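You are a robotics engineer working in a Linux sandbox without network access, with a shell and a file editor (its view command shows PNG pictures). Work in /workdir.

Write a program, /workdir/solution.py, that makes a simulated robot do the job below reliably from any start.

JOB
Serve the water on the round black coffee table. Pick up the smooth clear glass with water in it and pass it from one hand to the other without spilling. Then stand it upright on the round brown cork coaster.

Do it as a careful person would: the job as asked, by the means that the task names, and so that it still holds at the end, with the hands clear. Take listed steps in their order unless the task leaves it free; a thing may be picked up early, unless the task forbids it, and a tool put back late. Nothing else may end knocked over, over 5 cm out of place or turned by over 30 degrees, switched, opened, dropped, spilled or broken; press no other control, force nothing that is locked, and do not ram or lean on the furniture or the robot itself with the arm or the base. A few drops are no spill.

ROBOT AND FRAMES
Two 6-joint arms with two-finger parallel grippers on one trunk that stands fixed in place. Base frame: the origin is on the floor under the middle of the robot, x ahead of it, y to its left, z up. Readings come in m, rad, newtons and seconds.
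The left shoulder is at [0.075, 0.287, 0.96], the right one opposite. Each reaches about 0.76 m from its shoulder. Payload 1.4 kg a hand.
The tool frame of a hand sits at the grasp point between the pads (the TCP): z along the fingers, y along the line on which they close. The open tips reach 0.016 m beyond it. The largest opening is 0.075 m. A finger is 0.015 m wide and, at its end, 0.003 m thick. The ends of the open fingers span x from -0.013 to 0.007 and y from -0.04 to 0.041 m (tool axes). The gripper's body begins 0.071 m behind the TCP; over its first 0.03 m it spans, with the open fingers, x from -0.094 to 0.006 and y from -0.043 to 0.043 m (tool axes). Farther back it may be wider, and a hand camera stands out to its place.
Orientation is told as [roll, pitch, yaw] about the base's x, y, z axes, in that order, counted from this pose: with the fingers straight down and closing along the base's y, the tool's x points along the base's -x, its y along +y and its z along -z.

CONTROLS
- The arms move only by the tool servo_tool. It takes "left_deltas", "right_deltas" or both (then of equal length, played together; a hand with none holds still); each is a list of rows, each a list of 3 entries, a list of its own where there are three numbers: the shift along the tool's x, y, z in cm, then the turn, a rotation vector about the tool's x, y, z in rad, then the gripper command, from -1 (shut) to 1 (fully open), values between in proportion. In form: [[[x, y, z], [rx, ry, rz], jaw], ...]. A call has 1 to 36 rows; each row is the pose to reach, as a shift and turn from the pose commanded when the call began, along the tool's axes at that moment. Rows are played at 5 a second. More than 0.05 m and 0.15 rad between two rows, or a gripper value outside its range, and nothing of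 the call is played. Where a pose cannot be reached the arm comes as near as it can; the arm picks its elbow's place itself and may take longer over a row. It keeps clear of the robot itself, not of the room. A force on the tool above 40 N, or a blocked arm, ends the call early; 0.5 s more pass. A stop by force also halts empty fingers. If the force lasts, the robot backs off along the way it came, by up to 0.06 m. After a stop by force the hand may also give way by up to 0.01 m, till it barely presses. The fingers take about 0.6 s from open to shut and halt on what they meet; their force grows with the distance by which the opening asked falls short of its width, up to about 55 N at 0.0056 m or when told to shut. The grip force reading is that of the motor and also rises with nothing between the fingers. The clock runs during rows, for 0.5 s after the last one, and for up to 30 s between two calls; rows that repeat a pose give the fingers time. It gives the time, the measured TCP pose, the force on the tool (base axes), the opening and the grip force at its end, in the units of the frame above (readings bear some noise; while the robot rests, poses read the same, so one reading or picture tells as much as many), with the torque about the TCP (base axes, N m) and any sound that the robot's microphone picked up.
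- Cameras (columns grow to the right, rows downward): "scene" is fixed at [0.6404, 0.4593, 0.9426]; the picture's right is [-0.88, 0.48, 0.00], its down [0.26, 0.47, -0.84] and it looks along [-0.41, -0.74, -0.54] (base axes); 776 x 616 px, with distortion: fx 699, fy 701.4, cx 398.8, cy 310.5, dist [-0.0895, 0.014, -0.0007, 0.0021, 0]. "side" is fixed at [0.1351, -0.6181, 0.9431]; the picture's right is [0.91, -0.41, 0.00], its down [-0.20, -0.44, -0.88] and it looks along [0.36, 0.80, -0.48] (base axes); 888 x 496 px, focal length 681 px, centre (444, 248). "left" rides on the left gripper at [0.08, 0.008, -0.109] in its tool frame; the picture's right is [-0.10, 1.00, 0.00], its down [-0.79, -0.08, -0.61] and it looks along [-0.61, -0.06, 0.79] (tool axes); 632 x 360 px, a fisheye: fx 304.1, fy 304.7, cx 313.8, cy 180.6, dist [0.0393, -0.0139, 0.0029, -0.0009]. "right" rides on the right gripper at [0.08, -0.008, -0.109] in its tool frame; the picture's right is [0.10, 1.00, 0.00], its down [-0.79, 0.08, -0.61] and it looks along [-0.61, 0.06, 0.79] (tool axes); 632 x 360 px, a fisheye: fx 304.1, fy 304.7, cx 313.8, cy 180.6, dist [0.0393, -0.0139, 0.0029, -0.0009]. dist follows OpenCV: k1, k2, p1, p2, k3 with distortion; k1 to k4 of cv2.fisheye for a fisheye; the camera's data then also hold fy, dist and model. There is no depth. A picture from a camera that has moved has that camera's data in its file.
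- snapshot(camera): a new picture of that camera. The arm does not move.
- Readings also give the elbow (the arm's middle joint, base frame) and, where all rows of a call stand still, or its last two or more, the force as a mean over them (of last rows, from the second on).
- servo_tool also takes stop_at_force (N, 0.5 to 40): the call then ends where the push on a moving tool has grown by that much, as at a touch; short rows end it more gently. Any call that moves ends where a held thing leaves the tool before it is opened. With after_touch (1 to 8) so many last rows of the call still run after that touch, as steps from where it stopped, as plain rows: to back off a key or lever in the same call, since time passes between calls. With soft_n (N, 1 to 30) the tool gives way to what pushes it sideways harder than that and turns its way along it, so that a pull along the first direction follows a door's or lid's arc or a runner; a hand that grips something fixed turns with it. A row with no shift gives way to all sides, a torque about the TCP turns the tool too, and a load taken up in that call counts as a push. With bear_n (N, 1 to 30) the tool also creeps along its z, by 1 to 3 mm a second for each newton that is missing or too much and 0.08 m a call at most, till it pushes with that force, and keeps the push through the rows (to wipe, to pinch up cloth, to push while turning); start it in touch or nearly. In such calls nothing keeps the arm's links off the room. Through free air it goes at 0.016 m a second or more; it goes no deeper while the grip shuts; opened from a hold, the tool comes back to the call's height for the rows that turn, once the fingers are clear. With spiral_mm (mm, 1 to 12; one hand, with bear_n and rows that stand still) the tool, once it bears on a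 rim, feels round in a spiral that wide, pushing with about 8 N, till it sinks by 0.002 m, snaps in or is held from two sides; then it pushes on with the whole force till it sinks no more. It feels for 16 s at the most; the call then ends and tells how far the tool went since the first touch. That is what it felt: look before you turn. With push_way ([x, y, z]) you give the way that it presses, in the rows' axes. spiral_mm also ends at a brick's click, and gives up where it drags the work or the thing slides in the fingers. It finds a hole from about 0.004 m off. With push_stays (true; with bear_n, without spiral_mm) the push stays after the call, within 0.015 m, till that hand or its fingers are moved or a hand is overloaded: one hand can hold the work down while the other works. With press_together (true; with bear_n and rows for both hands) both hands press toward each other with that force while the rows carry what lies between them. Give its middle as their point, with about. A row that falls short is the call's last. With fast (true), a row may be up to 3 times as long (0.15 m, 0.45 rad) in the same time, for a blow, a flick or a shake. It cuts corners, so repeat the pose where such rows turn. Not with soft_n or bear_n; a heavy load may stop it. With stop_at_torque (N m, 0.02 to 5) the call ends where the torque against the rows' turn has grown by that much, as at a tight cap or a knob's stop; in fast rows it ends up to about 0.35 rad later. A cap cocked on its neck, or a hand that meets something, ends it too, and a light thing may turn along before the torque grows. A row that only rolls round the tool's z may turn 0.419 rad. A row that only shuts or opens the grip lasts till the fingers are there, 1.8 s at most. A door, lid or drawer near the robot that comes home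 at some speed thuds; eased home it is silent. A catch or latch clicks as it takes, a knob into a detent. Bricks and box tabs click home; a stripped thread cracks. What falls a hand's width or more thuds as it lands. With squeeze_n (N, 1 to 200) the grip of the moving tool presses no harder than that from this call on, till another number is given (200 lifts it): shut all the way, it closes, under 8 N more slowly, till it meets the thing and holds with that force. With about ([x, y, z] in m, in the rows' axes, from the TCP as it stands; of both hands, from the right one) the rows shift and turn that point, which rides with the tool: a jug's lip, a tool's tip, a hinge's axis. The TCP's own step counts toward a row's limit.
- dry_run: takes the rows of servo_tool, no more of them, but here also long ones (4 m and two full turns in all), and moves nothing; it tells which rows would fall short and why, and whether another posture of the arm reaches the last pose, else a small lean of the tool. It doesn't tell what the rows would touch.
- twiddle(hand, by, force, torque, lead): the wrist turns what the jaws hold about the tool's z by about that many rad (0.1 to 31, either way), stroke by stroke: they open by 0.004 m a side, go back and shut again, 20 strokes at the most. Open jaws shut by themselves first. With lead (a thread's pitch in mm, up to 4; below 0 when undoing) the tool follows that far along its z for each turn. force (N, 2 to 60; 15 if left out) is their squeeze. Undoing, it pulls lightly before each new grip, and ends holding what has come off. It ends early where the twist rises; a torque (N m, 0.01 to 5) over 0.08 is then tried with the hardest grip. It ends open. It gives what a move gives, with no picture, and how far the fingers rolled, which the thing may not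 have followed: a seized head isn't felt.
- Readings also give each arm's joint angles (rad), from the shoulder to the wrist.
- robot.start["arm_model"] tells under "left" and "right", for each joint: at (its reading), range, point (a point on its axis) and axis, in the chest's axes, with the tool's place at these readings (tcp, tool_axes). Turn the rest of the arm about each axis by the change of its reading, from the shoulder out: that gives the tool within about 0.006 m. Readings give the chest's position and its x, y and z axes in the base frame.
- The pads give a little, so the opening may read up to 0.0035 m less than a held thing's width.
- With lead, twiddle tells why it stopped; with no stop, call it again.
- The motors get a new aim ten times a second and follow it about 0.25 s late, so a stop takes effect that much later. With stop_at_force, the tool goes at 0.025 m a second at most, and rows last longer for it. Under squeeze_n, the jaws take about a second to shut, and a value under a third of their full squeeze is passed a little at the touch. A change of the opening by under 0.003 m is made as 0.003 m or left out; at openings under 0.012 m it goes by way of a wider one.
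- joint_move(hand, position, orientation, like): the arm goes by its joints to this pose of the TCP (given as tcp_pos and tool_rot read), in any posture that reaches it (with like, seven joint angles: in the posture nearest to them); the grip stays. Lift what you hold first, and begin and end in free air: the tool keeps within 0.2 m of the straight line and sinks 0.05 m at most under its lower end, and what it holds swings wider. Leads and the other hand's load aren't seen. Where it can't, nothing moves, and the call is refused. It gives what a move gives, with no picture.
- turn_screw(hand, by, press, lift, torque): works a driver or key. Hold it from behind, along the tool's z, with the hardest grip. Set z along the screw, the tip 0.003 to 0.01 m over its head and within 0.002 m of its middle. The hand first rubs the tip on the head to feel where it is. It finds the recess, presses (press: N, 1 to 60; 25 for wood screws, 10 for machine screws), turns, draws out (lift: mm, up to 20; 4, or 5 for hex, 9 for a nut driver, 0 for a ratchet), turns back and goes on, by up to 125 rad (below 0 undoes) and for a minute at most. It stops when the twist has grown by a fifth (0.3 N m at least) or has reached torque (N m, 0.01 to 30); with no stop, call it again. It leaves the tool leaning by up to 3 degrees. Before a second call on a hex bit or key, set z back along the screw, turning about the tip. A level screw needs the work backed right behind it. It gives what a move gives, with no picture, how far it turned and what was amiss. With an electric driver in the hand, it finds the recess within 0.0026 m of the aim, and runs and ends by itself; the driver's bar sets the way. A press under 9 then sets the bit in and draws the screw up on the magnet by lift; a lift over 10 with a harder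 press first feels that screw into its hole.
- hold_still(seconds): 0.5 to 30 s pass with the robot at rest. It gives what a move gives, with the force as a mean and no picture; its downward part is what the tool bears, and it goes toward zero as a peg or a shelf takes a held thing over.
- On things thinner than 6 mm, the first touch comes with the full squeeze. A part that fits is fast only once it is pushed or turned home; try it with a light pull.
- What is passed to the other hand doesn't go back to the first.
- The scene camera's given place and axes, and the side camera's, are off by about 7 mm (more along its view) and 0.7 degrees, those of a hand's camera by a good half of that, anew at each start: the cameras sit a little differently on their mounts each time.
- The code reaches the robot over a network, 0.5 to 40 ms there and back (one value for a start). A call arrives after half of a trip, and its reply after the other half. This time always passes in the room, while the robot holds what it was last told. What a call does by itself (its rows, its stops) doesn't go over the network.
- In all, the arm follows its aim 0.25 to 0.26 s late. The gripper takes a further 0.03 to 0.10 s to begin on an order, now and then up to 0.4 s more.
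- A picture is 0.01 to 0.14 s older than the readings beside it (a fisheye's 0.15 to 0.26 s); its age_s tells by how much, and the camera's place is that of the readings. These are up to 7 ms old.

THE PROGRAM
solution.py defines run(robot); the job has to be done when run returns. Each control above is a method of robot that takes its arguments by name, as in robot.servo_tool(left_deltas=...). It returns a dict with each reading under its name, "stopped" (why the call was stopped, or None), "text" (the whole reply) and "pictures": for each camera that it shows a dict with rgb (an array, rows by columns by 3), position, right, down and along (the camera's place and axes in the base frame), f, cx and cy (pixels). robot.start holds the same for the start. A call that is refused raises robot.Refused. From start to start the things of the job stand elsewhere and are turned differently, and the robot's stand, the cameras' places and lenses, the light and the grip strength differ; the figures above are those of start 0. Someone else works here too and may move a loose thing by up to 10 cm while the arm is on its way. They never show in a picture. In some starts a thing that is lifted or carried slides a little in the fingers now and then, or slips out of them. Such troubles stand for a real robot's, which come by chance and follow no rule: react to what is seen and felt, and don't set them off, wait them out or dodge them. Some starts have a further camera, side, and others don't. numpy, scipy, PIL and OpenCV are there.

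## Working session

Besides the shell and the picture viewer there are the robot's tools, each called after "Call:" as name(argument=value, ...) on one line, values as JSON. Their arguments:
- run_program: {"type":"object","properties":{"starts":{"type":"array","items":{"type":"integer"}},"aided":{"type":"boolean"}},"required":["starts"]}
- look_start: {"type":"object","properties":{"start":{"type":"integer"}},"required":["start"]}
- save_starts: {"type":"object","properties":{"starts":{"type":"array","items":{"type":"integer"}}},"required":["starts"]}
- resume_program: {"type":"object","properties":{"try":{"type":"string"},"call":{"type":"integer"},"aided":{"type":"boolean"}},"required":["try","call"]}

Start 0 reads:
clock: 0.0
left_tcp_pos: [0.3349, 0.0227, 0.6803]
left_tool_rot: [-0.002, -0.009, -0.005]
left_wrist_force: [-0.4, 0.4, -0.4]
left_moment: [-0.02, -0.02, 0.06]
left_gripper_width: 0.0751
left_finger_force: 0.1
left_joint angles: [0.717, 1.009, 0.0, 1.593, 0.531, 1.574, 0.712]
left_elbow: [0.2441, 0.14, 1.101]
right_tcp_pos: [0.3561, -0.2835, 0.6698]
right_tool_rot: [0.009, -0.004, -0.002]
right_wrist_force: [0.7, 0.5, 0.1]
right_moment: [0.02, 0.03, 0.02]
right_gripper_width: 0.0751
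right_finger_force: 0.1
right_joint angles: [0.045, 0.86, 0.0, 2.026, 0.251, 1.562, 0.045]
right_elbow: [0.28, -0.2901, 1.1319]
chest position: [0.0001, -0.0001, 0.96]
chest axes: [[1.0, -0.0002, 0.0], [0.0002, 1.0, 0.0], [0.0, 0.0, 1.0]]
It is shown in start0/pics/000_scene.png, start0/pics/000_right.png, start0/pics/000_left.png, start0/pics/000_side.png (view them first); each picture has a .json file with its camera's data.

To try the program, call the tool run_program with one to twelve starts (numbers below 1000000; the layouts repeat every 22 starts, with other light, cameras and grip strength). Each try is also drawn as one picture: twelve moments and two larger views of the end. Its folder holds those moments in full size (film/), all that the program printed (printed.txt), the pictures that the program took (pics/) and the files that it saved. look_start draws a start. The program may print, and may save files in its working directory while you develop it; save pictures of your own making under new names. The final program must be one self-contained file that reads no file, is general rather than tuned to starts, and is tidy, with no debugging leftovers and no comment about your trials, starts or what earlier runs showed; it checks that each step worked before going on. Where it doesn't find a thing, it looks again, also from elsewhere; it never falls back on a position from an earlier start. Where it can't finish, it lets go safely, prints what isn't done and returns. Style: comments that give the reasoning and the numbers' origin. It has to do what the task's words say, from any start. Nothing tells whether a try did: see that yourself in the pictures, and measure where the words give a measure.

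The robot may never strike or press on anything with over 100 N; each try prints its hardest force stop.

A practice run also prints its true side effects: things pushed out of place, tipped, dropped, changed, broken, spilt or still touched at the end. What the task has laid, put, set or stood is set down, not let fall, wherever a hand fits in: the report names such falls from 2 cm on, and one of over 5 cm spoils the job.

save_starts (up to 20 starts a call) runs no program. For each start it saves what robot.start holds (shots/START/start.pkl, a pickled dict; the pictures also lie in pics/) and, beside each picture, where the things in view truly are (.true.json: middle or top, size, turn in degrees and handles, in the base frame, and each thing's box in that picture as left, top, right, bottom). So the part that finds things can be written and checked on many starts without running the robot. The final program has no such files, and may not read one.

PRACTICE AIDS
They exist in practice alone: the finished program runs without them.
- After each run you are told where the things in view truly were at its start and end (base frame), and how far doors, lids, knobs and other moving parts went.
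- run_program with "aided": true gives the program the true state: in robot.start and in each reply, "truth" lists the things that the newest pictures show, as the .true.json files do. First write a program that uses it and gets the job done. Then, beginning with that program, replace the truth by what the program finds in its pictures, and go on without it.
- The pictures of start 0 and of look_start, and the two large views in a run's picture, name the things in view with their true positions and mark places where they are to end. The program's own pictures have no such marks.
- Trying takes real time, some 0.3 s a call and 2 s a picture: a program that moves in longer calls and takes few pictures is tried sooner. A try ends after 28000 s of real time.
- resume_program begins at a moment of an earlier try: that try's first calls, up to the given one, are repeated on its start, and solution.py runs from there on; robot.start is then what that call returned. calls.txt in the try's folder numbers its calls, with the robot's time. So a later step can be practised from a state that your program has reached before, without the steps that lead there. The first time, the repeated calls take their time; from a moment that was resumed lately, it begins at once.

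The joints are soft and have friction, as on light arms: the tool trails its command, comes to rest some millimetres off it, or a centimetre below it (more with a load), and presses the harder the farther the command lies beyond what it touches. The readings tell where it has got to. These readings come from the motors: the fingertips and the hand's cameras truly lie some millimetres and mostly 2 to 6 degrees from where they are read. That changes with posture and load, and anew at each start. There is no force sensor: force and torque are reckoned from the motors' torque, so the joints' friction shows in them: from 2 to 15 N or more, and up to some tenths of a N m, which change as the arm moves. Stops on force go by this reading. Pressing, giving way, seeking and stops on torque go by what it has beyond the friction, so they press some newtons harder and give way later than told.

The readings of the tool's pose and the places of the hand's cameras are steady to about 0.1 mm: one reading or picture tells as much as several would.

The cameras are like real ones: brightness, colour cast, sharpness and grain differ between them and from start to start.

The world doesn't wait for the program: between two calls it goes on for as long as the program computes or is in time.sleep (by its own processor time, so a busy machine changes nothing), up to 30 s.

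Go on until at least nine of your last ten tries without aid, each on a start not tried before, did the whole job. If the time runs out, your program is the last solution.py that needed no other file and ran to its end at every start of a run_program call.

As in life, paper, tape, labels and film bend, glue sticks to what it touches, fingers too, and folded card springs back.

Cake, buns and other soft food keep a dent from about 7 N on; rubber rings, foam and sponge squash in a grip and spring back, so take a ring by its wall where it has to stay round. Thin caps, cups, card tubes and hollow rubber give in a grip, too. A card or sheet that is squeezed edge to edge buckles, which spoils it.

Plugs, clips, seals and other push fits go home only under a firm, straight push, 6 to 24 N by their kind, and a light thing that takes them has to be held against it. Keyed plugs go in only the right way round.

```bash
cd /workdir; ls -laR . | head -50; cat start0/pics/*.json; nproc; free -g; python3 -c "import cv2, scipy, numpy; print(cv2.__version__, scipy.__version__, numpy.__version__)"; pip list 2>/dev/null
```

```text
.:
total 16
drwxr-xr-x  4 agent agent 4096 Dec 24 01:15 .
drwxr-xr-x 22 root  root  4096 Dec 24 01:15 ..
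drwxr-xr-x  2 agent agent 4096 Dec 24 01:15 pics
drwxr-xr-x  3 agent agent 4096 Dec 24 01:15 start0

./pics:
total 8
drwxr-xr-x 2 agent agent 4096 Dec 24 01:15 .
drwxr-xr-x 4 agent agent 4096 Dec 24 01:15 ..

./start0:
total 12
drwxr-xr-x 3 agent agent 4096 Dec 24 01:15 .
drwxr-xr-x 4 agent agent 4096 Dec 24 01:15 ..
drwxr-xr-x 2 agent agent 4096 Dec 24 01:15 pics

./start0/pics:
total 1988
drwxr-xr-x 2 agent agent   4096 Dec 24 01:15 .
drwxr-xr-x 3 agent agent   4096 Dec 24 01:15 ..
-rw-r--r-- 1 agent agent    275 Jan  1  1970 000_left.json
-rw-r--r-- 1 agent agent 349832 Jan  1  1970 000_left.png
-rw-r--r-- 1 agent agent    275 Jan  1  1970 000_right.json
-rw-r--r-- 1 agent agent 312850 Jan  1  1970 000_right.png
-rw-r--r-- 1 agent agent    276 Jan  1  1970 000_scene.json
-rw-r--r-- 1 agent agent 689198 Jan  1  1970 000_scene.png
-rw-r--r-- 1 agent agent    199 Jan  1  1970 000_side.json
-rw-r--r-- 1 agent agent 647443 Jan  1  1970 000_side.png
{"position": [0.2531, 0.031, 0.7902], "right": [0.1015, 0.9948, 0.0001], "down": [0.7823, -0.0799, 0.6179], "along": [0.6147, -0.0627, -0.7863], "f": 304.1, "cx": 313.8, "cy": 180.6, "fy": 304.7, "dist": [0.0393, -0.0139, 0.0029, -0.0009], "model": "fisheye", "age_s": 0.191}{"position": [0.2758, -0.2909, 0.7784], "right": [-0.098, 0.9951, 0.0101], "down": [0.7858, 0.0711, 0.6144], "along": [0.6107, 0.0682, -0.7889], "f": 304.1, "cx": 313.8, "cy": 180.6, "fy": 304.7, "dist": [0.0393, -0.0139, 0.0029, -0.0009], "model": "fisheye", "age_s": 0.165}{"position": [0.6404, 0.4593, 0.9426], "right": [-0.8765, 0.4813, 0.0], "down": [0.2594, 0.4723, -0.8424], "along": [-0.4055, -0.7384, -0.5389], "f": 699.0, "cx": 398.8, "cy": 310.5, "fy": 701.4, "dist": [-0.0895, 0.014, -0.0007, 0.0021, 0], "model": "radial", "age_s": 0.115}{"position": [0.1351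, -0.6181, 0.9431], "right": [0.9107, -0.4131, 0.0], "down": [-0.1976, -0.4356, -0.8782], "along": [0.3628, 0.7997, -0.4784], "f": 681.4, "cx": 444.0, "cy": 248.0, "age_s": 0.107}2
               total        used        free      shared  buff/cache   available
Mem:               3           0           3           0           0           3
Swap:              0           0           0
4.12.0 1.16.1 2.3.5
```

View /workdir/start0/pics/000_scene.png

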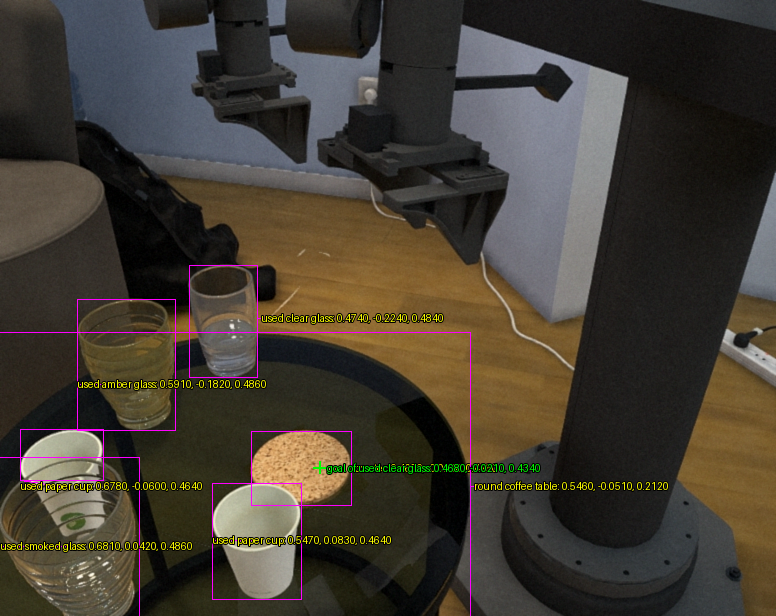

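View /workdir/start0/pics/000_right.png

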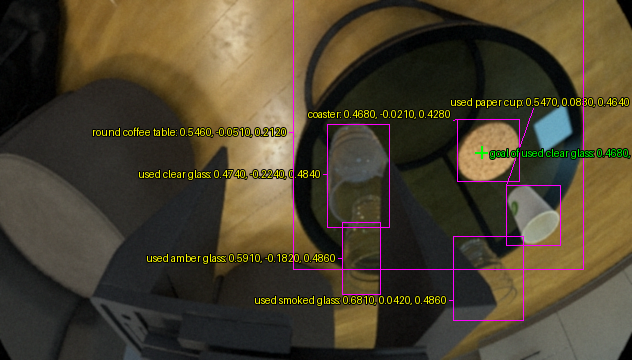

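View /workdir/start0/pics/000_left.png

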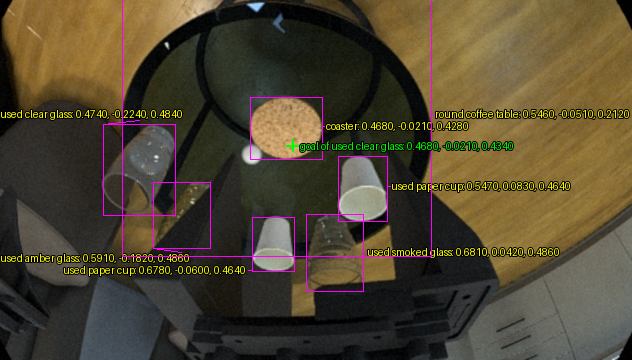

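View /workdir/start0/pics/000_side.png

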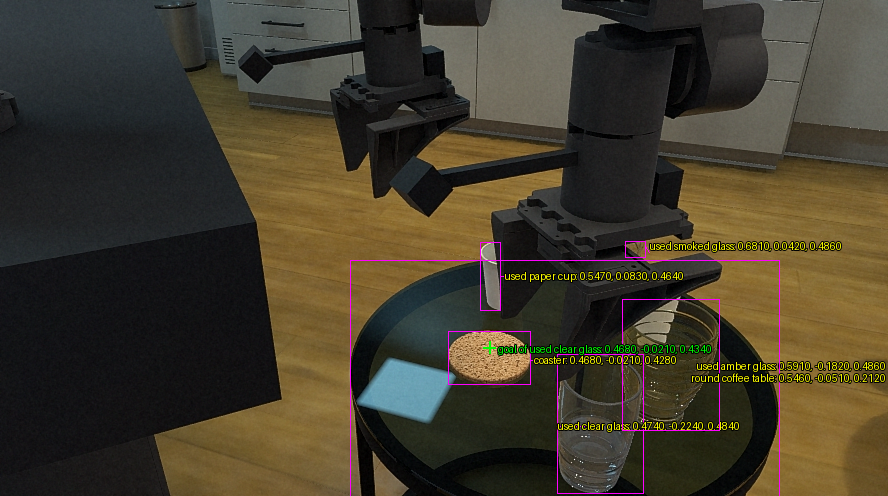

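Call:
save_starts(starts=[0,1,2,3,4,5,6,7,8,9,10,11,12,13,14,15,16,17,18,19])

```text
shots/0: start.pkl, pics/000_scene.true.json, pics/000_right.true.json, pics/000_left.true.json, pics/000_side.true.json
shots/1: start.pkl, pics/000_scene.true.json, pics/000_right.true.json, pics/000_left.true.json, pics/000_side.true.json
shots/2: start.pkl, pics/000_scene.true.json, pics/000_right.true.json, pics/000_left.true.json, pics/000_side.true.json
shots/3: start.pkl, pics/000_scene.true.json, pics/000_right.true.json, pics/000_left.true.json, pics/000_side.true.json
shots/4: start.pkl, pics/000_scene.true.json, pics/000_right.true.json, pics/000_left.true.json, pics/000_side.true.json
shots/5: start.pkl, pics/000_scene.true.json, pics/000_right.true.json, pics/000_left.true.json, pics/000_side.true.json
shots/6: start.pkl, pics/000_scene.true.json, pics/000_right.true.json, pics/000_left.true.json, pics/000_side.true.json
shots/7: start.pkl, pics/000_scene.true.json, pics/000_right.true.json, pics/000_left.true.json, pics/000_side.true.json
shots/8: start.pkl, pics/000_scene.true.json, pics/000_right.true.json, pics/000_left.true.json, pics/000_side.true.json
shots/9: start.pkl, pics/000_scene.true.json, pics/000_right.true.json, pics/000_left.true.json, pics/000_side.true.json
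shots/10: start.pkl, pics/000_scene.true.json, pics/000_right.true.json, pics/000_left.true.json, pics/000_side.true.json
shots/11: start.pkl, pics/000_scene.true.json, pics/000_right.true.json, pics/000_left.true.json, pics/000_side.true.json
shots/12: start.pkl, pics/000_scene.true.json, pics/000_right.true.json, pics/000_left.true.json, pics/000_side.true.json
shots/13: start.pkl, pics/000_scene.true.json, pics/000_right.true.json, pics/000_left.true.json, pics/000_side.true.json
shots/14: start.pkl, pics/000_scene.true.json, pics/000_right.true.json, pics/000_left.true.json, pics/000_side.true.json
shots/15: start.pkl, pics/000_scene.true.json, pics/000_right.true.json, pics/000_left.true.json, pics/000_side.true.json
shots/16: start.pkl, pics/000_scene.true.json, pics/000_right.true.json, pics/000_left.true.json, pics/000_side.true.json
shots/17: start.pkl, pics/000_scene.true.json, pics/000_right.true.json, pics/000_left.true.json, pics/000_side.true.json
shots/18: start.pkl, pics/000_scene.true.json, pics/000_right.true.json, pics/000_left.true.json, pics/000_side.true.json
shots/19: start.pkl, pics/000_scene.true.json, pics/000_right.true.json, pics/000_left.true.json, pics/000_side.true.json
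```

Call:
save_starts(starts=[20,21,22,23,24,25,26,27,28,29,30,31,32,33,34,35,36,37,38,39])

```text
shots/20: start.pkl, pics/000_scene.true.json, pics/000_right.true.json, pics/000_left.true.json, pics/000_side.true.json
shots/21: start.pkl, pics/000_scene.true.json, pics/000_right.true.json, pics/000_left.true.json, pics/000_side.true.json
shots/22: start.pkl, pics/000_scene.true.json, pics/000_right.true.json, pics/000_left.true.json, pics/000_side.true.json
shots/23: start.pkl, pics/000_scene.true.json, pics/000_right.true.json, pics/000_left.true.json, pics/000_side.true.json
shots/24: start.pkl, pics/000_scene.true.json, pics/000_right.true.json, pics/000_left.true.json, pics/000_side.true.json
shots/25: start.pkl, pics/000_scene.true.json, pics/000_right.true.json, pics/000_left.true.json, pics/000_side.true.json
shots/26: start.pkl, pics/000_scene.true.json, pics/000_right.true.json, pics/000_left.true.json, pics/000_side.true.json
shots/27: start.pkl, pics/000_scene.true.json, pics/000_right.true.json, pics/000_left.true.json, pics/000_side.true.json
shots/28: start.pkl, pics/000_scene.true.json, pics/000_right.true.json, pics/000_left.true.json, pics/000_side.true.json
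shots/29: start.pkl, pics/000_scene.true.json, pics/000_right.true.json, pics/000_left.true.json, pics/000_side.true.json
shots/30: start.pkl, pics/000_scene.true.json, pics/000_right.true.json, pics/000_left.true.json, pics/000_side.true.json
shots/31: start.pkl, pics/000_scene.true.json, pics/000_right.true.json, pics/000_left.true.json, pics/000_side.true.json
shots/32: start.pkl, pics/000_scene.true.json, pics/000_right.true.json, pics/000_left.true.json, pics/000_side.true.json
shots/33: start.pkl, pics/000_scene.true.json, pics/000_right.true.json, pics/000_left.true.json, pics/000_side.true.json
shots/34: start.pkl, pics/000_scene.true.json, pics/000_right.true.json, pics/000_left.true.json, pics/000_side.true.json
shots/35: start.pkl, pics/000_scene.true.json, pics/000_right.true.json, pics/000_left.true.json, pics/000_side.true.json
shots/36: start.pkl, pics/000_scene.true.json, pics/000_right.true.json, pics/000_left.true.json, pics/000_side.true.json
shots/37: start.pkl, pics/000_scene.true.json, pics/000_right.true.json, pics/000_left.true.json, pics/000_side.true.json
shots/38: start.pkl, pics/000_scene.true.json, pics/000_right.true.json, pics/000_left.true.json, pics/000_side.true.json
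shots/39: start.pkl, pics/000_scene.true.json, pics/000_right.true.json, pics/000_left.true.json, pics/000_side.true.json
```

```bash
cd /workdir; ls shots/0 shots/0/pics; cat shots/0/pics/000_scene.true.json; echo; python3 -c "
import pickle,pprint
d=pickle.load(open('shots/0/start.pkl','rb'))
for k,v in d.items():
    if k=='pictures':
        for c,p in v.items():
            print(c,{a:(b if a!='rgb' else (b.shape,b.dtype)) for a,b in p.items()})
    else: pprint.pprint((k,v),width=200)
"; which gcc g++ clang cc; python3 --version; python3 -c "
import pkgutil
print([m.name for m in pkgutil.iter_modules() if 'site-packages' in str(m.module_finder) or 'dist-packages' in str(m.module_finder)])"
```

```text
shots/0:
pics
start.pkl

shots/0/pics:
000_left.json
000_left.png
000_left.true.json
000_right.json
000_right.png
000_right.true.json
000_scene.json
000_scene.png
000_scene.true.json
000_side.json
000_side.png
000_side.true.json
{"time_s": 0.0, "things": [{"name": "used clear glass", "centre": [0.474, -0.224, 0.484], "size": [0.074, 0.072, 0.118], "yaw": -46.0, "tilt": 0, "foot_top_z": [0.425, 0.543], "box": [189, 265, 257, 377]}, {"name": "coaster", "centre": [0.468, -0.021, 0.428], "size": [0.1, 0.1, 0.006], "yaw": 9.0, "tilt": 0, "foot_top_z": [0.425, 0.431], "box": [251, 431, 351, 505]}, {"name": "used paper cup", "centre": [0.547, 0.083, 0.464], "size": [0.066, 0.065, 0.078], "yaw": 10.0, "tilt": 0, "foot_top_z": [0.425, 0.503], "box": [212, 483, 301, 599]}, {"name": "used amber glass", "centre": [0.591, -0.182, 0.486], "size": [0.092, 0.09, 0.122], "yaw": 45.0, "tilt": 0, "foot_top_z": [0.425, 0.547], "box": [77, 299, 175, 430]}, {"name": "used smoked glass", "centre": [0.681, 0.042, 0.486], "size": [0.092, 0.09, 0.122], "yaw": 45.0, "tilt": 0, "foot_top_z": [0.425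, 0.547], "box": [-3, 457, 139, 631]}, {"name": "used paper cup", "centre": [0.678, -0.06, 0.464], "size": [0.066, 0.065, 0.078], "yaw": 165.0, "tilt": 0, "foot_top_z": [0.425, 0.503], "box": [20, 429, 103, 480]}, {"name": "round coffee table", "centre": [0.546, -0.051, 0.212], "size": [0.505, 0.505, 0.425], "yaw": 45.0, "tilt": 0, "foot_top_z": [0.0, 0.425], "box": [-7, 332, 470, 638]}]}
('stopped', None)
('text',
 'clock: 0.0\n'
 'left_tcp_pos: [0.3349, 0.0227, 0.6803]\n'
 'left_tool_rot: [-0.002, -0.009, -0.005]\n'
 'left_wrist_force: [-0.4, 0.4, -0.4]\n'
 'left_moment: [-0.02, -0.02, 0.06]\n'
 'left_gripper_width: 0.0751\n'
 'left_finger_force: 0.1\n'
 'left_joint angles: [0.717, 1.009, 0.0, 1.593, 0.531, 1.574, 0.712]\n'
 'left_elbow: [0.2441, 0.14, 1.101]\n'
 'right_tcp_pos: [0.3561, -0.2835, 0.6698]\n'
 'right_tool_rot: [0.009, -0.004, -0.002]\n'
 'right_wrist_force: [0.7, 0.5, 0.1]\n'
 'right_moment: [0.02, 0.03, 0.02]\n'
 'right_gripper_width: 0.0751\n'
 'right_finger_force: 0.1\n'
 'right_joint angles: [0.045, 0.86, 0.0, 2.026, 0.251, 1.562, 0.045]\n'
 'right_elbow: [0.28, -0.2901, 1.1319]\n'
 'chest position: [0.0001, -0.0001, 0.96]\n'
 'chest axes: [[1.0, -0.0002, 0.0], [0.0002, 1.0, 0.0], [0.0, 0.0, 1.0]]')
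('clock', 0.0)
('left_tcp_pos', [0.3349, 0.0227, 0.6803])
('left_tool_rot', [-0.002, -0.009, -0.005])
('left_wrist_force', [-0.4, 0.4, -0.4])
('left_moment', [-0.02, -0.02, 0.06])
('left_gripper_width', 0.0751)
('left_finger_force', 0.1)
('left_joint angles', [0.717, 1.009, 0.0, 1.593, 0.531, 1.574, 0.712])
('left_elbow', [0.2441, 0.14, 1.101])
('right_tcp_pos', [0.3561, -0.2835, 0.6698])
('right_tool_rot', [0.009, -0.004, -0.002])
('right_wrist_force', [0.7, 0.5, 0.1])
('right_moment', [0.02, 0.03, 0.02])
('right_gripper_width', 0.0751)
('right_finger_force', 0.1)
('right_joint angles', [0.045, 0.86, 0.0, 2.026, 0.251, 1.562, 0.045])
('right_elbow', [0.28, -0.2901, 1.1319])
('chest position', [0.0001, -0.0001, 0.96])
('chest axes', [[1.0, -0.0002, 0.0], [0.0002, 1.0, 0.0], [0.0, 0.0, 1.0]])
scene {'position': array([0.6404, 0.4593, 0.9426]), 'right': array([-0.8765,  0.4813,  0.    ]), 'down': array([ 0.2594,  0.4723, -0.8424]), 'along': array([-0.4055, -0.7384, -0.5389]), 'f': 699.0, 'cx': 398.8, 'cy': 310.5, 'fy': 701.4, 'dist': array([-0.0895,  0.014 , -0.0007,  0.0021,  0.    ]), 'model': 'radial', 'age_s': 0.115, 'rgb': ((616, 776, 3), dtype('uint8'))}
right {'position': array([ 0.2758, -0.2909,  0.7784]), 'right': array([-0.098 ,  0.9951,  0.0101]), 'down': array([0.7858, 0.0711, 0.6144]), 'along': array([ 0.6107,  0.0682, -0.7889]), 'f': 304.1, 'cx': 313.8, 'cy': 180.6, 'fy': 304.7, 'dist': array([ 0.0393, -0.0139,  0.0029, -0.0009]), 'model': 'fisheye', 'age_s': 0.165, 'rgb': ((360, 632, 3), dtype('uint8'))}
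left {'position': array([0.2531, 0.031 , 0.7902]), 'right': array([1.015e-01, 9.948e-01, 1.000e-04]), 'down': array([ 0.7823, -0.0799,  0.6179]), 'along': array([ 0.6147, -0.0627, -0.7863]), 'f': 304.1, 'cx': 313.8, 'cy': 180.6, 'fy': 304.7, 'dist': array([ 0.0393, -0.0139,  0.0029, -0.0009]), 'model': 'fisheye', 'age_s': 0.191, 'rgb': ((360, 632, 3), dtype('uint8'))}
side {'position': array([ 0.1351, -0.6181,  0.9431]), 'right': array([ 0.9107, -0.4131,  0.    ]), 'down': array([-0.1976, -0.4356, -0.8782]), 'along': array([ 0.3628,  0.7997, -0.4784]), 'f': 681.4, 'cx': 444.0, 'cy': 248.0, 'age_s': 0.107, 'rgb': ((496, 888, 3), dtype('uint8'))}
('arm_model',
 {'left': {'at': [0.71698, 1.0095, 0.0, 1.59314, 0.53128, 1.57446, 0.71175],
           'axis': [[0.0, 0.0, -1.0], [0.6571, 0.7538, 0.0], [0.0, 0.0, 0.0], [0.6571, 0.7538, 0.0], [0.6571, 0.7538, 0.0], [0.7538, -0.6571, 0.0076], [-0.0081, 0.0022, 1.0]],
           'point': [[0.06, 0.3, -0.0409], [0.0751, 0.2868, 0.0], [0.0751, 0.2868, 0.0], [0.2435, 0.14, 0.1405], [0.3771, 0.0235, -0.039], [0.4073, -0.0028, -0.1127], [0.3778, 0.0231, -0.1483]],
           'range': [[-2.58309, 3.01942], [-1.53589, 2.05949], [0.0, 0.0], [0.03491, 3.05433], [-1.53589, 1.53589], [0.03491, 3.10669], [-2.05949, 2.05949]],
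           'slides': [False, False, False, False, False, False, False],
           'tcp': [0.3349, 0.023, -0.2796],
           'tool_axes': [[-1.0, 0.0052, -0.0082], [0.0052, 1.0, -0.0021], [0.0081, -0.0022, -1.0]]},
  'right': {'at': [0.04468, 0.8601, 0.0, 2.02668, 0.25168, 1.56224, 0.04538],
            'axis': [[0.0, 0.0, 1.0], [-0.0446, 0.999, 0.0], [0.0, 0.0, 0.0], [-0.0446, 0.999, 0.0], [-0.0446, 0.999, 0.0], [-0.999, -0.0446, -0.0031], [0.0028, 0.0087, -1.0]],
            'point': [[0.06, -0.3, -0.0409], [0.08, -0.2991, 0.0], [0.08, -0.2991, 0.0], [0.2799, -0.2902, 0.1722], [0.3996, -0.2848, -0.0498], [0.4393, -0.2831, -0.1236], [0.3999, -0.2845, -0.1591]],
            'range': [[-2.58309, 3.01942], [-1.53589, 2.05949], [0.0, 0.0], [0.03491, 3.05433], [-1.53589, 1.53589], [0.03491, 3.10669], [-2.05949, 2.05949]],
            'slides': [False, False, False, False, False, False, False],
            'tcp': [0.3563, -0.2833, -0.2902],
            'tool_axes': [[-1.0, 0.0008, -0.0028], [0.0008, 1.0, 0.0087], [0.0028, 0.0087, -1.0]]}})
Python 3.13.15
['OpenGL', 'PIL', 'absl', 'etils', 'fsspec', 'glfw', 'importlib_resources', 'mujoco', 'numpy', 'scipy', 'typing_extensions', 'zipp']which: no gcc in (/usr/local/sbin:/usr/local/bin:/usr/sbin:/usr/bin:/sbin:/bin)
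which: no g++ in (/usr/local/sbin:/usr/local/bin:/usr/sbin:/usr/bin:/sbin:/bin)
which: no clang in (/usr/local/sbin:/usr/local/bin:/usr/sbin:/usr/bin:/sbin:/bin)
which: no cc in (/usr/local/sbin:/usr/local/bin:/usr/sbin:/usr/bin:/sbin:/bin)
```

```bash
cd /workdir; mkdir -p dev; cat > dev/common.py <<'EOF'
import pickle, json, glob, os, numpy as np
def load(s):
    return pickle.load(open(f'/workdir/shots/{s}/start.pkl','rb'))
def truth(s):
    out={}
    for f in glob.glob(f'/workdir/shots/{s}/pics/*.true.json'):
        for t in json.load(open(f))['things']:
            out[(t['name'],tuple(t['centre']))]=t
    return list(out.values())
EOF
cd dev; python3 -c "
from common import *
for s in range(40):
    d=load(s)
    print('---',s,list(d['pictures']),d['left_tcp_pos'],d['right_tcp_pos'],d['chest position'],d['pictures']['scene']['position'],d['pictures']['side']['position'] if 'side' in d['pictures'] else None)
    for t in sorted(truth(s),key=lambda t:t['name']):
        if s<23: print('   ',t['name'],t['centre'],t['size'],t['yaw'],t['foot_top_z'],{k:v for k,v in t.items() if k not in ('name','centre','size','yaw','foot_top_z','box','tilt')})
"
```

```text
--- 0 ['scene', 'right', 'left', 'side'] [0.3349, 0.0227, 0.6803] [0.3561, -0.2835, 0.6698] [0.0001, -0.0001, 0.96] [0.6404 0.4593 0.9426] [ 0.1351 -0.6181  0.9431]
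    coaster [0.468, -0.021, 0.428] [0.1, 0.1, 0.006] 9.0 [0.425, 0.431] {}
    round coffee table [0.546, -0.051, 0.212] [0.505, 0.505, 0.425] 45.0 [0.0, 0.425] {}
    used amber glass [0.591, -0.182, 0.486] [0.092, 0.09, 0.122] 45.0 [0.425, 0.547] {}
    used clear glass [0.474, -0.224, 0.484] [0.074, 0.072, 0.118] -46.0 [0.425, 0.543] {}
    used paper cup [0.547, 0.083, 0.464] [0.066, 0.065, 0.078] 10.0 [0.425, 0.503] {}
    used paper cup [0.678, -0.06, 0.464] [0.066, 0.065, 0.078] 165.0 [0.425, 0.503] {}
    used smoked glass [0.681, 0.042, 0.486] [0.092, 0.09, 0.122] 45.0 [0.425, 0.547] {}
--- 1 ['scene', 'right', 'left', 'side'] [0.3424, 0.202, 0.6579] [0.4628, -0.2274, 0.7022] [0.0001, 0.0001, 0.96] [ 0.9359 -0.3283  0.9633] [0.9399 0.3514 0.9632]
    coaster [0.561, 0.058, 0.428] [0.1, 0.1, 0.006] -32.0 [0.425, 0.431] {}
    used amber glass [0.669, -0.103, 0.486] [0.092, 0.09, 0.122] 45.0 [0.425, 0.547] {}
    used clear glass [0.46, -0.015, 0.484] [0.074, 0.072, 0.118] 137.0 [0.425, 0.543] {}
    used paper cup [0.625, 0.162, 0.464] [0.066, 0.065, 0.078] 10.0 [0.425, 0.503] {}
--- 2 ['scene', 'right', 'left', 'side'] [0.4267, 0.1726, 0.6868] [0.3522, -0.1764, 0.7535] [0.0001, 0.0001, 0.9602] [0.2817 0.5358 1.0326] [ 0.1852 -0.4173  1.1142]
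    coaster [0.374, 0.027, 0.428] [0.1, 0.1, 0.006] 39.0 [0.425, 0.431] {}
    used amber glass [0.595, -0.177, 0.486] [0.092, 0.09, 0.122] 45.0 [0.425, 0.547] {}
    used clear glass [0.392, -0.107, 0.484] [0.074, 0.072, 0.118] 39.0 [0.425, 0.543] {}
    used paper cup [0.551, 0.088, 0.464] [0.066, 0.065, 0.078] 10.0 [0.425, 0.503] {}
    used paper cup [0.683, -0.056, 0.464] [0.066, 0.065, 0.078] 165.0 [0.425, 0.503] {}
    used smoked glass [0.686, 0.046, 0.486] [0.092, 0.09, 0.122] 45.0 [0.425, 0.547] {}
--- 3 ['scene', 'right', 'left', 'side'] [0.3762, 0.1257, 0.7138] [0.3931, -0.1912, 0.6977] [-0.0002, 0.0, 0.9601] [ 0.826  -0.0614  1.1123] [ 0.1836 -0.3889  1.1453]
    coaster [0.438, 0.057, 0.428] [0.1, 0.1, 0.006] 126.0 [0.425, 0.431] {}
    used amber glass [0.635, -0.141, 0.486] [0.092, 0.09, 0.122] 45.0 [0.425, 0.547] {}
    used clear glass [0.485, -0.126, 0.484] [0.074, 0.072, 0.118] 66.0 [0.425, 0.543] {}
    used paper cup [0.591, 0.124, 0.464] [0.066, 0.065, 0.078] 10.0 [0.425, 0.503] {}
    used paper cup [0.723, -0.019, 0.464] [0.066, 0.065, 0.078] 165.0 [0.425, 0.503] {}
    used smoked glass [0.726, 0.082, 0.486] [0.092, 0.09, 0.122] 45.0 [0.425, 0.547] {}
--- 4 ['scene', 'right', 'left', 'side'] [0.3711, 0.1413, 0.7501] [0.3757, -0.1978, 0.6697] [0.0, 0.0, 0.9599] [0.6321 0.374  1.0984] [ 0.7867 -0.2912  1.0986]
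    coaster [0.409, -0.023, 0.428] [0.1, 0.1, 0.006] 130.0 [0.425, 0.431] {}
    round coffee table [0.569, -0.098, 0.212] [0.505, 0.505, 0.425] 45.0 [0.0, 0.425] {}
    used amber glass [0.614, -0.229, 0.486] [0.092, 0.09, 0.122] 45.0 [0.425, 0.547] {}
    used clear glass [0.517, -0.09, 0.484] [0.074, 0.072, 0.118] 118.0 [0.425, 0.543] {}
    used paper cup [0.57, 0.036, 0.464] [0.066, 0.065, 0.078] 10.0 [0.425, 0.503] {}
    used paper cup [0.702, -0.107, 0.464] [0.066, 0.065, 0.078] 165.0 [0.425, 0.503] {}
    used smoked glass [0.705, -0.005, 0.486] [0.092, 0.09, 0.122] 45.0 [0.425, 0.547] {}
--- 5 ['scene', 'right', 'left', 'side'] [0.3344, 0.0222, 0.6818] [0.4111, -0.2847, 0.7324] [0.0, -0.0001, 0.9598] [0.8061 0.2647 1.0279] [ 0.1058 -0.5791  1.028 ]
    coaster [0.395, -0.073, 0.428] [0.1, 0.1, 0.006] 76.0 [0.425, 0.431] {}
    used amber glass [0.616, -0.227, 0.486] [0.092, 0.09, 0.122] 45.0 [0.425, 0.547] {}
    used clear glass [0.527, -0.155, 0.484] [0.074, 0.072, 0.118] -103.0 [0.425, 0.543] {}
    used paper cup [0.572, 0.038, 0.464] [0.066, 0.065, 0.078] 10.0 [0.425, 0.503] {}
    used paper cup [0.704, -0.105, 0.464] [0.066, 0.065, 0.078] 165.0 [0.425, 0.503] {}
    used smoked glass [0.707, -0.003, 0.486] [0.092, 0.09, 0.122] 45.0 [0.425, 0.547] {}
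--- 6 ['scene', 'right', 'left', 'side'] [0.3902, 0.0781, 0.6704] [0.3406, -0.205, 0.7435] [0.0002, -0.0001, 0.9599] [ 0.6383 -0.4859  1.0723] [0.1029 0.3873 1.014 ]
    coaster [0.488, -0.007, 0.428] [0.1, 0.1, 0.006] 45.0 [0.425, 0.431] {}
    used amber glass [0.655, -0.232, 0.486] [0.092, 0.09, 0.122] 45.0 [0.425, 0.547] {}
    used clear glass [0.46, -0.198, 0.484] [0.074, 0.072, 0.118] 93.0 [0.425, 0.543] {}
    used paper cup [0.611, 0.033, 0.464] [0.066, 0.065, 0.078] 10.0 [0.425, 0.503] {}
    used smoked glass [0.746, -0.008, 0.486] [0.092, 0.09, 0.122] 45.0 [0.425, 0.547] {}
--- 7 ['scene', 'right', 'left', 'side'] [0.3716, 0.1402, 0.724] [0.4478, -0.2769, 0.7022] [-0.0001, -0.0001, 0.9599] [ 0.8435 -0.087   1.1652] [0.5138 0.6808 1.3557]
    coaster [0.492, 0.038, 0.428] [0.1, 0.1, 0.006] -123.0 [0.425, 0.431] {}
    used amber glass [0.705, -0.141, 0.486] [0.092, 0.09, 0.122] 45.0 [0.425, 0.547] {}
    used clear glass [0.563, -0.15, 0.484] [0.074, 0.072, 0.118] 148.0 [0.425, 0.543] {}
    used paper cup [0.661, 0.124, 0.464] [0.066, 0.065, 0.078] 10.0 [0.425, 0.503] {}
--- 8 ['scene', 'right', 'left', 'side'] [0.3824, 0.1019, 0.7056] [0.3344, -0.2096, 0.7228] [0.0001, 0.0001, 0.9601] [ 0.8259 -0.2295  1.0979] [0.2147 0.4335 1.098 ]
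    coaster [0.504, 0.052, 0.428] [0.1, 0.1, 0.006] -45.0 [0.425, 0.431] {}
    used amber glass [0.613, -0.119, 0.486] [0.092, 0.09, 0.122] 45.0 [0.425, 0.547] {}
    used clear glass [0.442, -0.12, 0.484] [0.074, 0.072, 0.118] -21.0 [0.425, 0.543] {}
    used paper cup [0.569, 0.146, 0.464] [0.066, 0.065, 0.078] 10.0 [0.425, 0.503] {}
    used paper cup [0.701, 0.003, 0.464] [0.066, 0.065, 0.078] 165.0 [0.425, 0.503] {}
    used smoked glass [0.704, 0.104, 0.486] [0.092, 0.09, 0.122] 45.0 [0.425, 0.547] {}
--- 9 ['scene', 'right', 'left', 'side'] [0.3829, 0.1081, 0.6704] [0.4601, -0.2451, 0.7028] [-0.0001, 0.0001, 0.9601] [ 0.1809 -0.4827  1.0616] [ 0.9407 -0.104   1.0457]
    coaster [0.526, 0.026, 0.428] [0.1, 0.1, 0.006] 45.0 [0.425, 0.431] {}
    used amber glass [0.692, -0.199, 0.486] [0.092, 0.09, 0.122] 45.0 [0.425, 0.547] {}
    used clear glass [0.469, -0.092, 0.484] [0.074, 0.072, 0.118] -37.0 [0.425, 0.543] {}
    used paper cup [0.649, 0.066, 0.464] [0.066, 0.065, 0.078] 10.0 [0.425, 0.503] {}
    used paper cup [0.78, -0.077, 0.464] [0.066, 0.065, 0.078] 165.0 [0.425, 0.503] {}
--- 10 ['scene', 'right', 'left', 'side'] [0.3787, 0.2045, 0.6569] [0.3645, -0.1492, 0.6702] [-0.0001, -0.0001, 0.9602] [0.7686 0.0522 1.1544] [1.1001 0.4089 1.771 ]
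    coaster [0.47, 0.085, 0.428] [0.1, 0.1, 0.006] 48.0 [0.425, 0.431] {}
    round coffee table [0.542, 0.037, 0.212] [0.505, 0.505, 0.425] 45.0 [0.0, 0.425] {}
    used amber glass [0.587, -0.093, 0.486] [0.092, 0.09, 0.122] 45.0 [0.425, 0.547] {}
    used clear glass [0.376, -0.01, 0.484] [0.074, 0.072, 0.118] 155.0 [0.425, 0.543] {}
    used paper cup [0.543, 0.172, 0.464] [0.066, 0.065, 0.078] 10.0 [0.425, 0.503] {}
    used paper cup [0.675, 0.029, 0.464] [0.066, 0.065, 0.078] 165.0 [0.425, 0.503] {}
    used smoked glass [0.678, 0.13, 0.486] [0.092, 0.09, 0.122] 45.0 [0.425, 0.547] {}
--- 11 ['scene', 'right', 'left', 'side'] [0.3423, 0.1984, 0.6772] [0.3756, -0.1216, 0.7163] [0.0002, 0.0001, 0.9599] [1.2629 0.0947 1.0887] [ 0.1921 -0.539   0.9214]
    coaster [0.434, 0.073, 0.428] [0.1, 0.1, 0.006] 133.0 [0.425, 0.431] {}
    used amber glass [0.65, -0.122, 0.486] [0.092, 0.09, 0.122] 45.0 [0.425, 0.547] {}
    used clear glass [0.496, -0.032, 0.484] [0.074, 0.072, 0.118] -134.0 [0.425, 0.543] {}
    used paper cup [0.606, 0.143, 0.464] [0.066, 0.065, 0.078] 10.0 [0.425, 0.503] {}
--- 12 ['scene', 'right', 'left', 'side'] [0.3974, 0.148, 0.7048] [0.3687, -0.1439, 0.6606] [-0.0001, -0.0, 0.96] [0.0973 0.4589 0.9944] [0.7138 0.4648 0.9941]
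    coaster [0.463, 0.039, 0.428] [0.1, 0.1, 0.006] 9.0 [0.425, 0.431] {}
    used amber glass [0.725, 0.0, 0.486] [0.092, 0.09, 0.122] 90.0 [0.425, 0.547] {}
    used clear glass [0.57, -0.058, 0.484] [0.074, 0.072, 0.118] -89.0 [0.425, 0.543] {}
    used paper cup [0.506, 0.156, 0.464] [0.066, 0.065, 0.078] 55.0 [0.425, 0.503] {}
    used paper cup [0.701, 0.148, 0.464] [0.066, 0.065, 0.078] -150.0 [0.425, 0.503] {}
    used smoked glass [0.631, 0.222, 0.486] [0.092, 0.09, 0.122] 90.0 [0.425, 0.547] {}
--- 13 ['scene', 'right', 'left', 'side'] [0.315, 0.328, 0.6727] [0.3313, 0.0266, 0.7465] [-0.0001, -0.0001, 0.9599] [0.7046 0.2644 1.1589] [0.1721 0.5439 1.1587]
    coaster [0.367, 0.244, 0.428] [0.1, 0.1, 0.006] -142.0 [0.425, 0.431] {}
    round coffee table [0.491, 0.159, 0.212] [0.505, 0.505, 0.425] 45.0 [0.0, 0.425] {}
    used amber glass [0.536, 0.028, 0.486] [0.092, 0.09, 0.122] 45.0 [0.425, 0.547] {}
    used clear glass [0.397, 0.12, 0.484] [0.074, 0.072, 0.118] 40.0 [0.425, 0.543] {}
    used paper cup [0.492, 0.294, 0.464] [0.066, 0.065, 0.078] 10.0 [0.425, 0.503] {}
    used paper cup [0.624, 0.15, 0.464] [0.066, 0.065, 0.078] 165.0 [0.425, 0.503] {}
    used smoked glass [0.627, 0.252, 0.486] [0.092, 0.09, 0.122] 45.0 [0.425, 0.547] {}
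--- 14 ['scene', 'right', 'left', 'side'] [0.3948, 0.1945, 0.6601] [0.3811, -0.1071, 0.672] [-0.0001, -0.0001, 0.9598] [0.9816 0.0938 1.0165] [ 0.2602 -0.54    1.0165]
    coaster [0.42, 0.051, 0.428] [0.1, 0.1, 0.006] 48.0 [0.425, 0.431] {}
    round coffee table [0.595, -0.002, 0.212] [0.505, 0.505, 0.425] 45.0 [0.0, 0.425] {}
    used amber glass [0.639, -0.133, 0.486] [0.092, 0.09, 0.122] 45.0 [0.425, 0.547] {}
    used clear glass [0.576, -0.004, 0.484] [0.074, 0.072, 0.118] -90.0 [0.425, 0.543] {}
    used paper cup [0.596, 0.132, 0.464] [0.066, 0.065, 0.078] 10.0 [0.425, 0.503] {}
    used paper cup [0.727, -0.011, 0.464] [0.066, 0.065, 0.078] 165.0 [0.425, 0.503] {}
    used smoked glass [0.73, 0.091, 0.486] [0.092, 0.09, 0.122] 45.0 [0.425, 0.547] {}
--- 15 ['scene', 'right', 'left', 'side'] [0.3329, 0.038, 0.6685] [0.3753, -0.2724, 0.7353] [0.0001, 0.0002, 0.9602] [0.7955 0.177  1.1284] [ 0.6175 -0.4941  1.1281]
    coaster [0.419, 0.035, 0.428] [0.1, 0.1, 0.006] -41.0 [0.425, 0.431] {}
    round coffee table [0.578, -0.069, 0.212] [0.505, 0.505, 0.425] 45.0 [0.0, 0.425] {}
    used amber glass [0.622, -0.199, 0.486] [0.092, 0.09, 0.122] 45.0 [0.425, 0.547] {}
    used clear glass [0.494, -0.226, 0.484] [0.074, 0.072, 0.118] 84.0 [0.425, 0.543] {}
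    used paper cup [0.579, 0.066, 0.464] [0.066, 0.065, 0.078] 10.0 [0.425, 0.503] {}
    used paper cup [0.71, -0.077, 0.464] [0.066, 0.065, 0.078] 165.0 [0.425, 0.503] {}
    used smoked glass [0.713, 0.024, 0.486] [0.092, 0.09, 0.122] 45.0 [0.425, 0.547] {}
--- 16 ['scene', 'right', 'left', 'side'] [0.4124, 0.1902, 0.6584] [0.3693, -0.1455, 0.7186] [-0.0002, -0.0001, 0.9601] [0.8383 0.1369 1.1563] [ 0.8945 -0.4686  1.4317]
    coaster [0.503, 0.069, 0.428] [0.1, 0.1, 0.006] -142.0 [0.425, 0.431] {}
    used amber glass [0.728, -0.115, 0.486] [0.092, 0.09, 0.122] 45.0 [0.425, 0.547] {}
    used clear glass [0.615, -0.091, 0.484] [0.074, 0.072, 0.118] 130.0 [0.425, 0.543] {}
    used paper cup [0.684, 0.15, 0.464] [0.066, 0.065, 0.078] 10.0 [0.425, 0.503] {}
--- 17 ['scene', 'right', 'left', 'side'] [0.3693, 0.1517, 0.663] [0.369, -0.1442, 0.7044] [0.0001, -0.0001, 0.96] [0.9476 0.0035 0.9728] [ 0.3578 -0.5941  0.973 ]
    coaster [0.503, 0.034, 0.428] [0.1, 0.1, 0.006] -38.0 [0.425, 0.431] {}
    round coffee table [0.55, 0.03, 0.212] [0.505, 0.505, 0.425] 45.0 [0.0, 0.425] {}
    used amber glass [0.595, -0.101, 0.486] [0.092, 0.09, 0.122] 45.0 [0.425, 0.547] {}
    used clear glass [0.375, -0.036, 0.484] [0.074, 0.072, 0.118] -155.0 [0.425, 0.543] {}
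    used paper cup [0.551, 0.164, 0.464] [0.066, 0.065, 0.078] 10.0 [0.425, 0.503] {}
    used paper cup [0.683, 0.021, 0.464] [0.066, 0.065, 0.078] 165.0 [0.425, 0.503] {}
    used smoked glass [0.686, 0.123, 0.486] [0.092, 0.09, 0.122] 45.0 [0.425, 0.547] {}
--- 18 ['scene', 'right', 'left', 'side'] [0.3833, 0.1052, 0.695] [0.4191, -0.2443, 0.7415] [0.0, 0.0, 0.96] [ 1.0475 -0.1459  1.3932] [ 0.2629 -0.5646  1.1369]
    coaster [0.392, -0.023, 0.428] [0.1, 0.1, 0.006] -134.0 [0.425, 0.431] {}
    used amber glass [0.543, -0.229, 0.486] [0.092, 0.09, 0.122] 45.0 [0.425, 0.547] {}
    used clear glass [0.296, -0.094, 0.484] [0.074, 0.072, 0.118] -57.0 [0.425, 0.543] {}
    used paper cup [0.499, 0.036, 0.464] [0.066, 0.065, 0.078] 10.0 [0.425, 0.503] {}
    used paper cup [0.631, -0.107, 0.464] [0.066, 0.065, 0.078] 165.0 [0.425, 0.503] {}
    used smoked glass [0.634, -0.005, 0.486] [0.092, 0.09, 0.122] 45.0 [0.425, 0.547] {}
--- 19 ['scene', 'right', 'left', 'side'] [0.3822, 0.2235, 0.7005] [0.3769, -0.1076, 0.7318] [0.0, -0.0002, 0.9599] [ 1.0157 -0.1956  0.944 ] [0.4785 0.6686 0.9439]
    coaster [0.568, 0.139, 0.428] [0.1, 0.1, 0.006] 125.0 [0.425, 0.431] {}
    used clear glass [0.544, -0.028, 0.484] [0.074, 0.072, 0.118] -14.0 [0.425, 0.543] {}
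    used paper cup [0.718, 0.184, 0.464] [0.066, 0.065, 0.078] 10.0 [0.425, 0.503] {}
--- 20 ['scene', 'right', 'left', 'side'] [0.3751, 0.1274, 0.7566] [0.3624, -0.1601, 0.7365] [-0.0, 0.0001, 0.9598] [ 0.7798 -0.3856  1.1249] [0.6584 0.4455 1.1242]
    coaster [0.553, 0.078, 0.428] [0.1, 0.1, 0.006] -74.0 [0.425, 0.431] {}
    used amber glass [0.549, -0.228, 0.486] [0.092, 0.09, 0.122] 0.0 [0.425, 0.547] {}
    used clear glass [0.517, -0.059, 0.484] [0.074, 0.072, 0.118] -37.0 [0.425, 0.543] {}
    used paper cup [0.697, -0.204, 0.464] [0.066, 0.065, 0.078] 120.0 [0.425, 0.503] {}
--- 21 ['scene', 'right', 'left', 'side'] [0.4001, 0.1317, 0.7401] [0.4117, -0.2014, 0.7307] [-0.0, 0.0, 0.9599] [0.1966 0.5331 0.9439] [0.8978 0.1327 1.0341]
    coaster [0.449, 0.036, 0.428] [0.1, 0.1, 0.006] -4.0 [0.425, 0.431] {}
    used amber glass [0.651, -0.191, 0.486] [0.092, 0.09, 0.122] 45.0 [0.425, 0.547] {}
    used clear glass [0.494, -0.167, 0.484] [0.074, 0.072, 0.118] -47.0 [0.425, 0.543] {}
    used paper cup [0.608, 0.074, 0.464] [0.066, 0.065, 0.078] 10.0 [0.425, 0.503] {}
    used paper cup [0.739, -0.07, 0.464] [0.066, 0.065, 0.078] 165.0 [0.425, 0.503] {}
    used smoked glass [0.742, 0.032, 0.486] [0.092, 0.09, 0.122] 45.0 [0.425, 0.547] {}
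--- 22 ['scene', 'right', 'left', 'side'] [0.3885, 0.0688, 0.7359] [0.3923, -0.2709, 0.6751] [-0.0, 0.0, 0.96] [ 0.8036 -0.2253  1.127 ] [0.86   0.4485 1.3571]
    coaster [0.468, -0.021, 0.428] [0.1, 0.1, 0.006] 9.0 [0.425, 0.431] {}
    used amber glass [0.591, -0.182, 0.486] [0.092, 0.09, 0.122] 45.0 [0.425, 0.547] {}
    used clear glass [0.474, -0.224, 0.484] [0.074, 0.072, 0.118] -46.0 [0.425, 0.543] {}
    used paper cup [0.547, 0.083, 0.464] [0.066, 0.065, 0.078] 10.0 [0.425, 0.503] {}
    used paper cup [0.678, -0.06, 0.464] [0.066, 0.065, 0.078] 165.0 [0.425, 0.503] {}
    used smoked glass [0.681, 0.042, 0.486] [0.092, 0.09, 0.122] 45.0 [0.425, 0.547] {}
--- 23 ['scene', 'right', 'left', 'side'] [0.4369, 0.1768, 0.675] [0.3698, -0.1394, 0.7532] [-0.0, 0.0, 0.9598] [ 0.9699 -0.017   1.0312] [0.0698 0.4224 1.0316]
--- 24 ['scene', 'right', 'left', 'side'] [0.3876, 0.0892, 0.6661] [0.4163, -0.2829, 0.6913] [-0.0, 0.0, 0.9601] [ 0.0996 -0.512   1.0851] [ 0.7845 -0.2866  1.085 ]
--- 25 ['scene', 'right', 'left', 'side'] [0.3809, 0.111, 0.6963] [0.4219, -0.2365, 0.751] [0.0001, -0.0, 0.9599] [ 0.1657 -0.5757  0.9942] [0.9134 0.2226 0.9938]
--- 26 ['scene', 'right', 'left', 'side'] [0.3815, 0.11, 0.7168] [0.4451, -0.2269, 0.7491] [-0.0002, 0.0, 0.96] [ 0.2864 -0.4482  1.1547] [0.7809 0.0336 1.1548]
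--- 27 ['scene', 'right', 'left', 'side'] [0.3854, 0.0921, 0.7629] [0.3873, -0.3016, 0.7627] [0.0001, -0.0001, 0.96] [0.9154 0.0814 1.0221] [ 0.106  -0.5947  1.0222]
--- 28 ['scene', 'right', 'left', 'side'] [0.3934, 0.0536, 0.7643] [0.4371, -0.2486, 0.723] [0.0, 0.0001, 0.9603] [ 0.2153 -0.4446  1.1505] [0.9095 0.3997 1.3548]
--- 29 ['scene', 'right', 'left', 'side'] [0.4237, 0.1002, 0.6787] [0.3003, -0.551, 0.676] [0.0001, 0.0001, 0.9599] [ 0.8239 -0.5054  1.2002] [ 0.0094 -0.6433  1.2   ]
--- 30 ['scene', 'right', 'left', 'side'] [0.3822, 0.1037, 0.711] [0.4371, -0.2095, 0.6799] [-0.0001, 0.0002, 0.96] [ 0.1612 -0.4625  1.0968] [0.8541 0.1199 1.0964]
--- 31 ['scene', 'right', 'left', 'side'] [0.3632, 0.1627, 0.7013] [0.3956, -0.2269, 0.6807] [0.0001, -0.0001, 0.9599] [0.881  0.2119 1.0234] [ 0.9904 -0.5608  1.2409]
--- 32 ['scene', 'right', 'left', 'side'] [0.3673, 0.2467, 0.6871] [0.4357, -0.1585, 0.7183] [-0.0001, -0.0, 0.96] [0.1482 0.5378 1.0055] [ 0.9355 -0.0072  1.0055]
--- 33 ['scene', 'right', 'left', 'side'] [0.4004, 0.2319, 0.6621] [0.4217, -0.1808, 0.7594] [-0.0, 0.0, 0.96] [0.9257 0.2897 0.9787] [ 0.1959 -0.5353  0.9788]
--- 34 ['scene', 'right', 'left', 'side'] [0.3887, 0.1921, 0.7235] [0.3723, -0.1342, 0.6589] [0.0, 0.0001, 0.96] [-0.0308  0.8225  1.1024] [0.9641 0.0908 1.0035]
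--- 35 ['scene', 'right', 'left', 'side'] [0.2884, 0.3697, 0.7534] [0.3316, 0.0219, 0.7343] [0.0001, 0.0, 0.9601] [0.8777 0.0971 0.972 ] [0.5641 0.683  0.9715]
--- 36 ['scene', 'right', 'left', 'side'] [0.3912, 0.1771, 0.6867] [0.3587, -0.1704, 0.7612] [0.0001, -0.0, 0.9599] [ 0.6739 -0.3492  1.1456] [0.7662 0.2814 1.1456]
--- 37 ['scene', 'right', 'left', 'side'] [0.3856, 0.0921, 0.6863] [0.4357, -0.3535, 0.7155] [0.0001, 0.0002, 0.96] [ 0.1644 -0.5375  1.1515] [0.9302 0.4622 1.3876]
--- 38 ['scene', 'right', 'left', 'side'] [0.3963, 0.1667, 0.7427] [0.3627, -0.1609, 0.6823] [0.0001, 0.0, 0.9599] [0.9558 0.087  1.0562] [ 0.5576 -0.5308  1.0563]
--- 39 ['scene', 'right', 'left', 'side'] [0.3693, 0.1455, 0.7462] [0.4089, -0.2012, 0.7018] [-0.0, -0.0001, 0.9601] [0.9456 0.0401 1.018 ] [0.5373 0.5371 1.0177]
```

```bash
cd /workdir/dev; cat > sheet.py <<'EOF'
import sys,cv2
from common import *
def sheet(ims,cols,w,h,name):
    rows=(len(ims)+cols-1)//cols
    S=np.zeros((rows*h,cols*w,3),np.uint8)
    for i,(lab,im) in enumerate(ims):
        k=min(w/im.shape[1],h/im.shape[0])
        r=cv2.resize(im,(int(im.shape[1]*k),int(im.shape[0]*k)),interpolation=cv2.INTER_AREA if k<1 else cv2.INTER_CUBIC)
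        r=np.ascontiguousarray(r[:,:,::-1]) if r.ndim==3 else cv2.cvtColor(r,cv2.COLOR_GRAY2BGR)
        cv2.putText(r,str(lab),(3,14),0,0.5,(0,255,255),1)
        S[i//cols*h:i//cols*h+r.shape[0],i%cols*w:i%cols*w+r.shape[1]]=r
    cv2.imwrite(name,S)
if __name__=='__main__':
    sheet([(s,load(s)['pictures']['scene']['rgb']) for s in range(12)],4,500,380,'/tmp/a.png')
    sheet([(s,load(s)['pictures']['right']['rgb']) for s in range(12)],3,632,360,'/tmp/b.png')
    d=load(0)['pictures']
    sheet([('',d['scene']['rgb'][240:440,60:360]),('',d['side']['rgb'][296:496,480:780]),('',d['left']['rgb'][90:290,80:380]),('',d['right']['rgb'][90:290,280:580])],2,900,600,'/tmp/c.png')
EOF
python3 sheet.py
```

```text
(no output)
```

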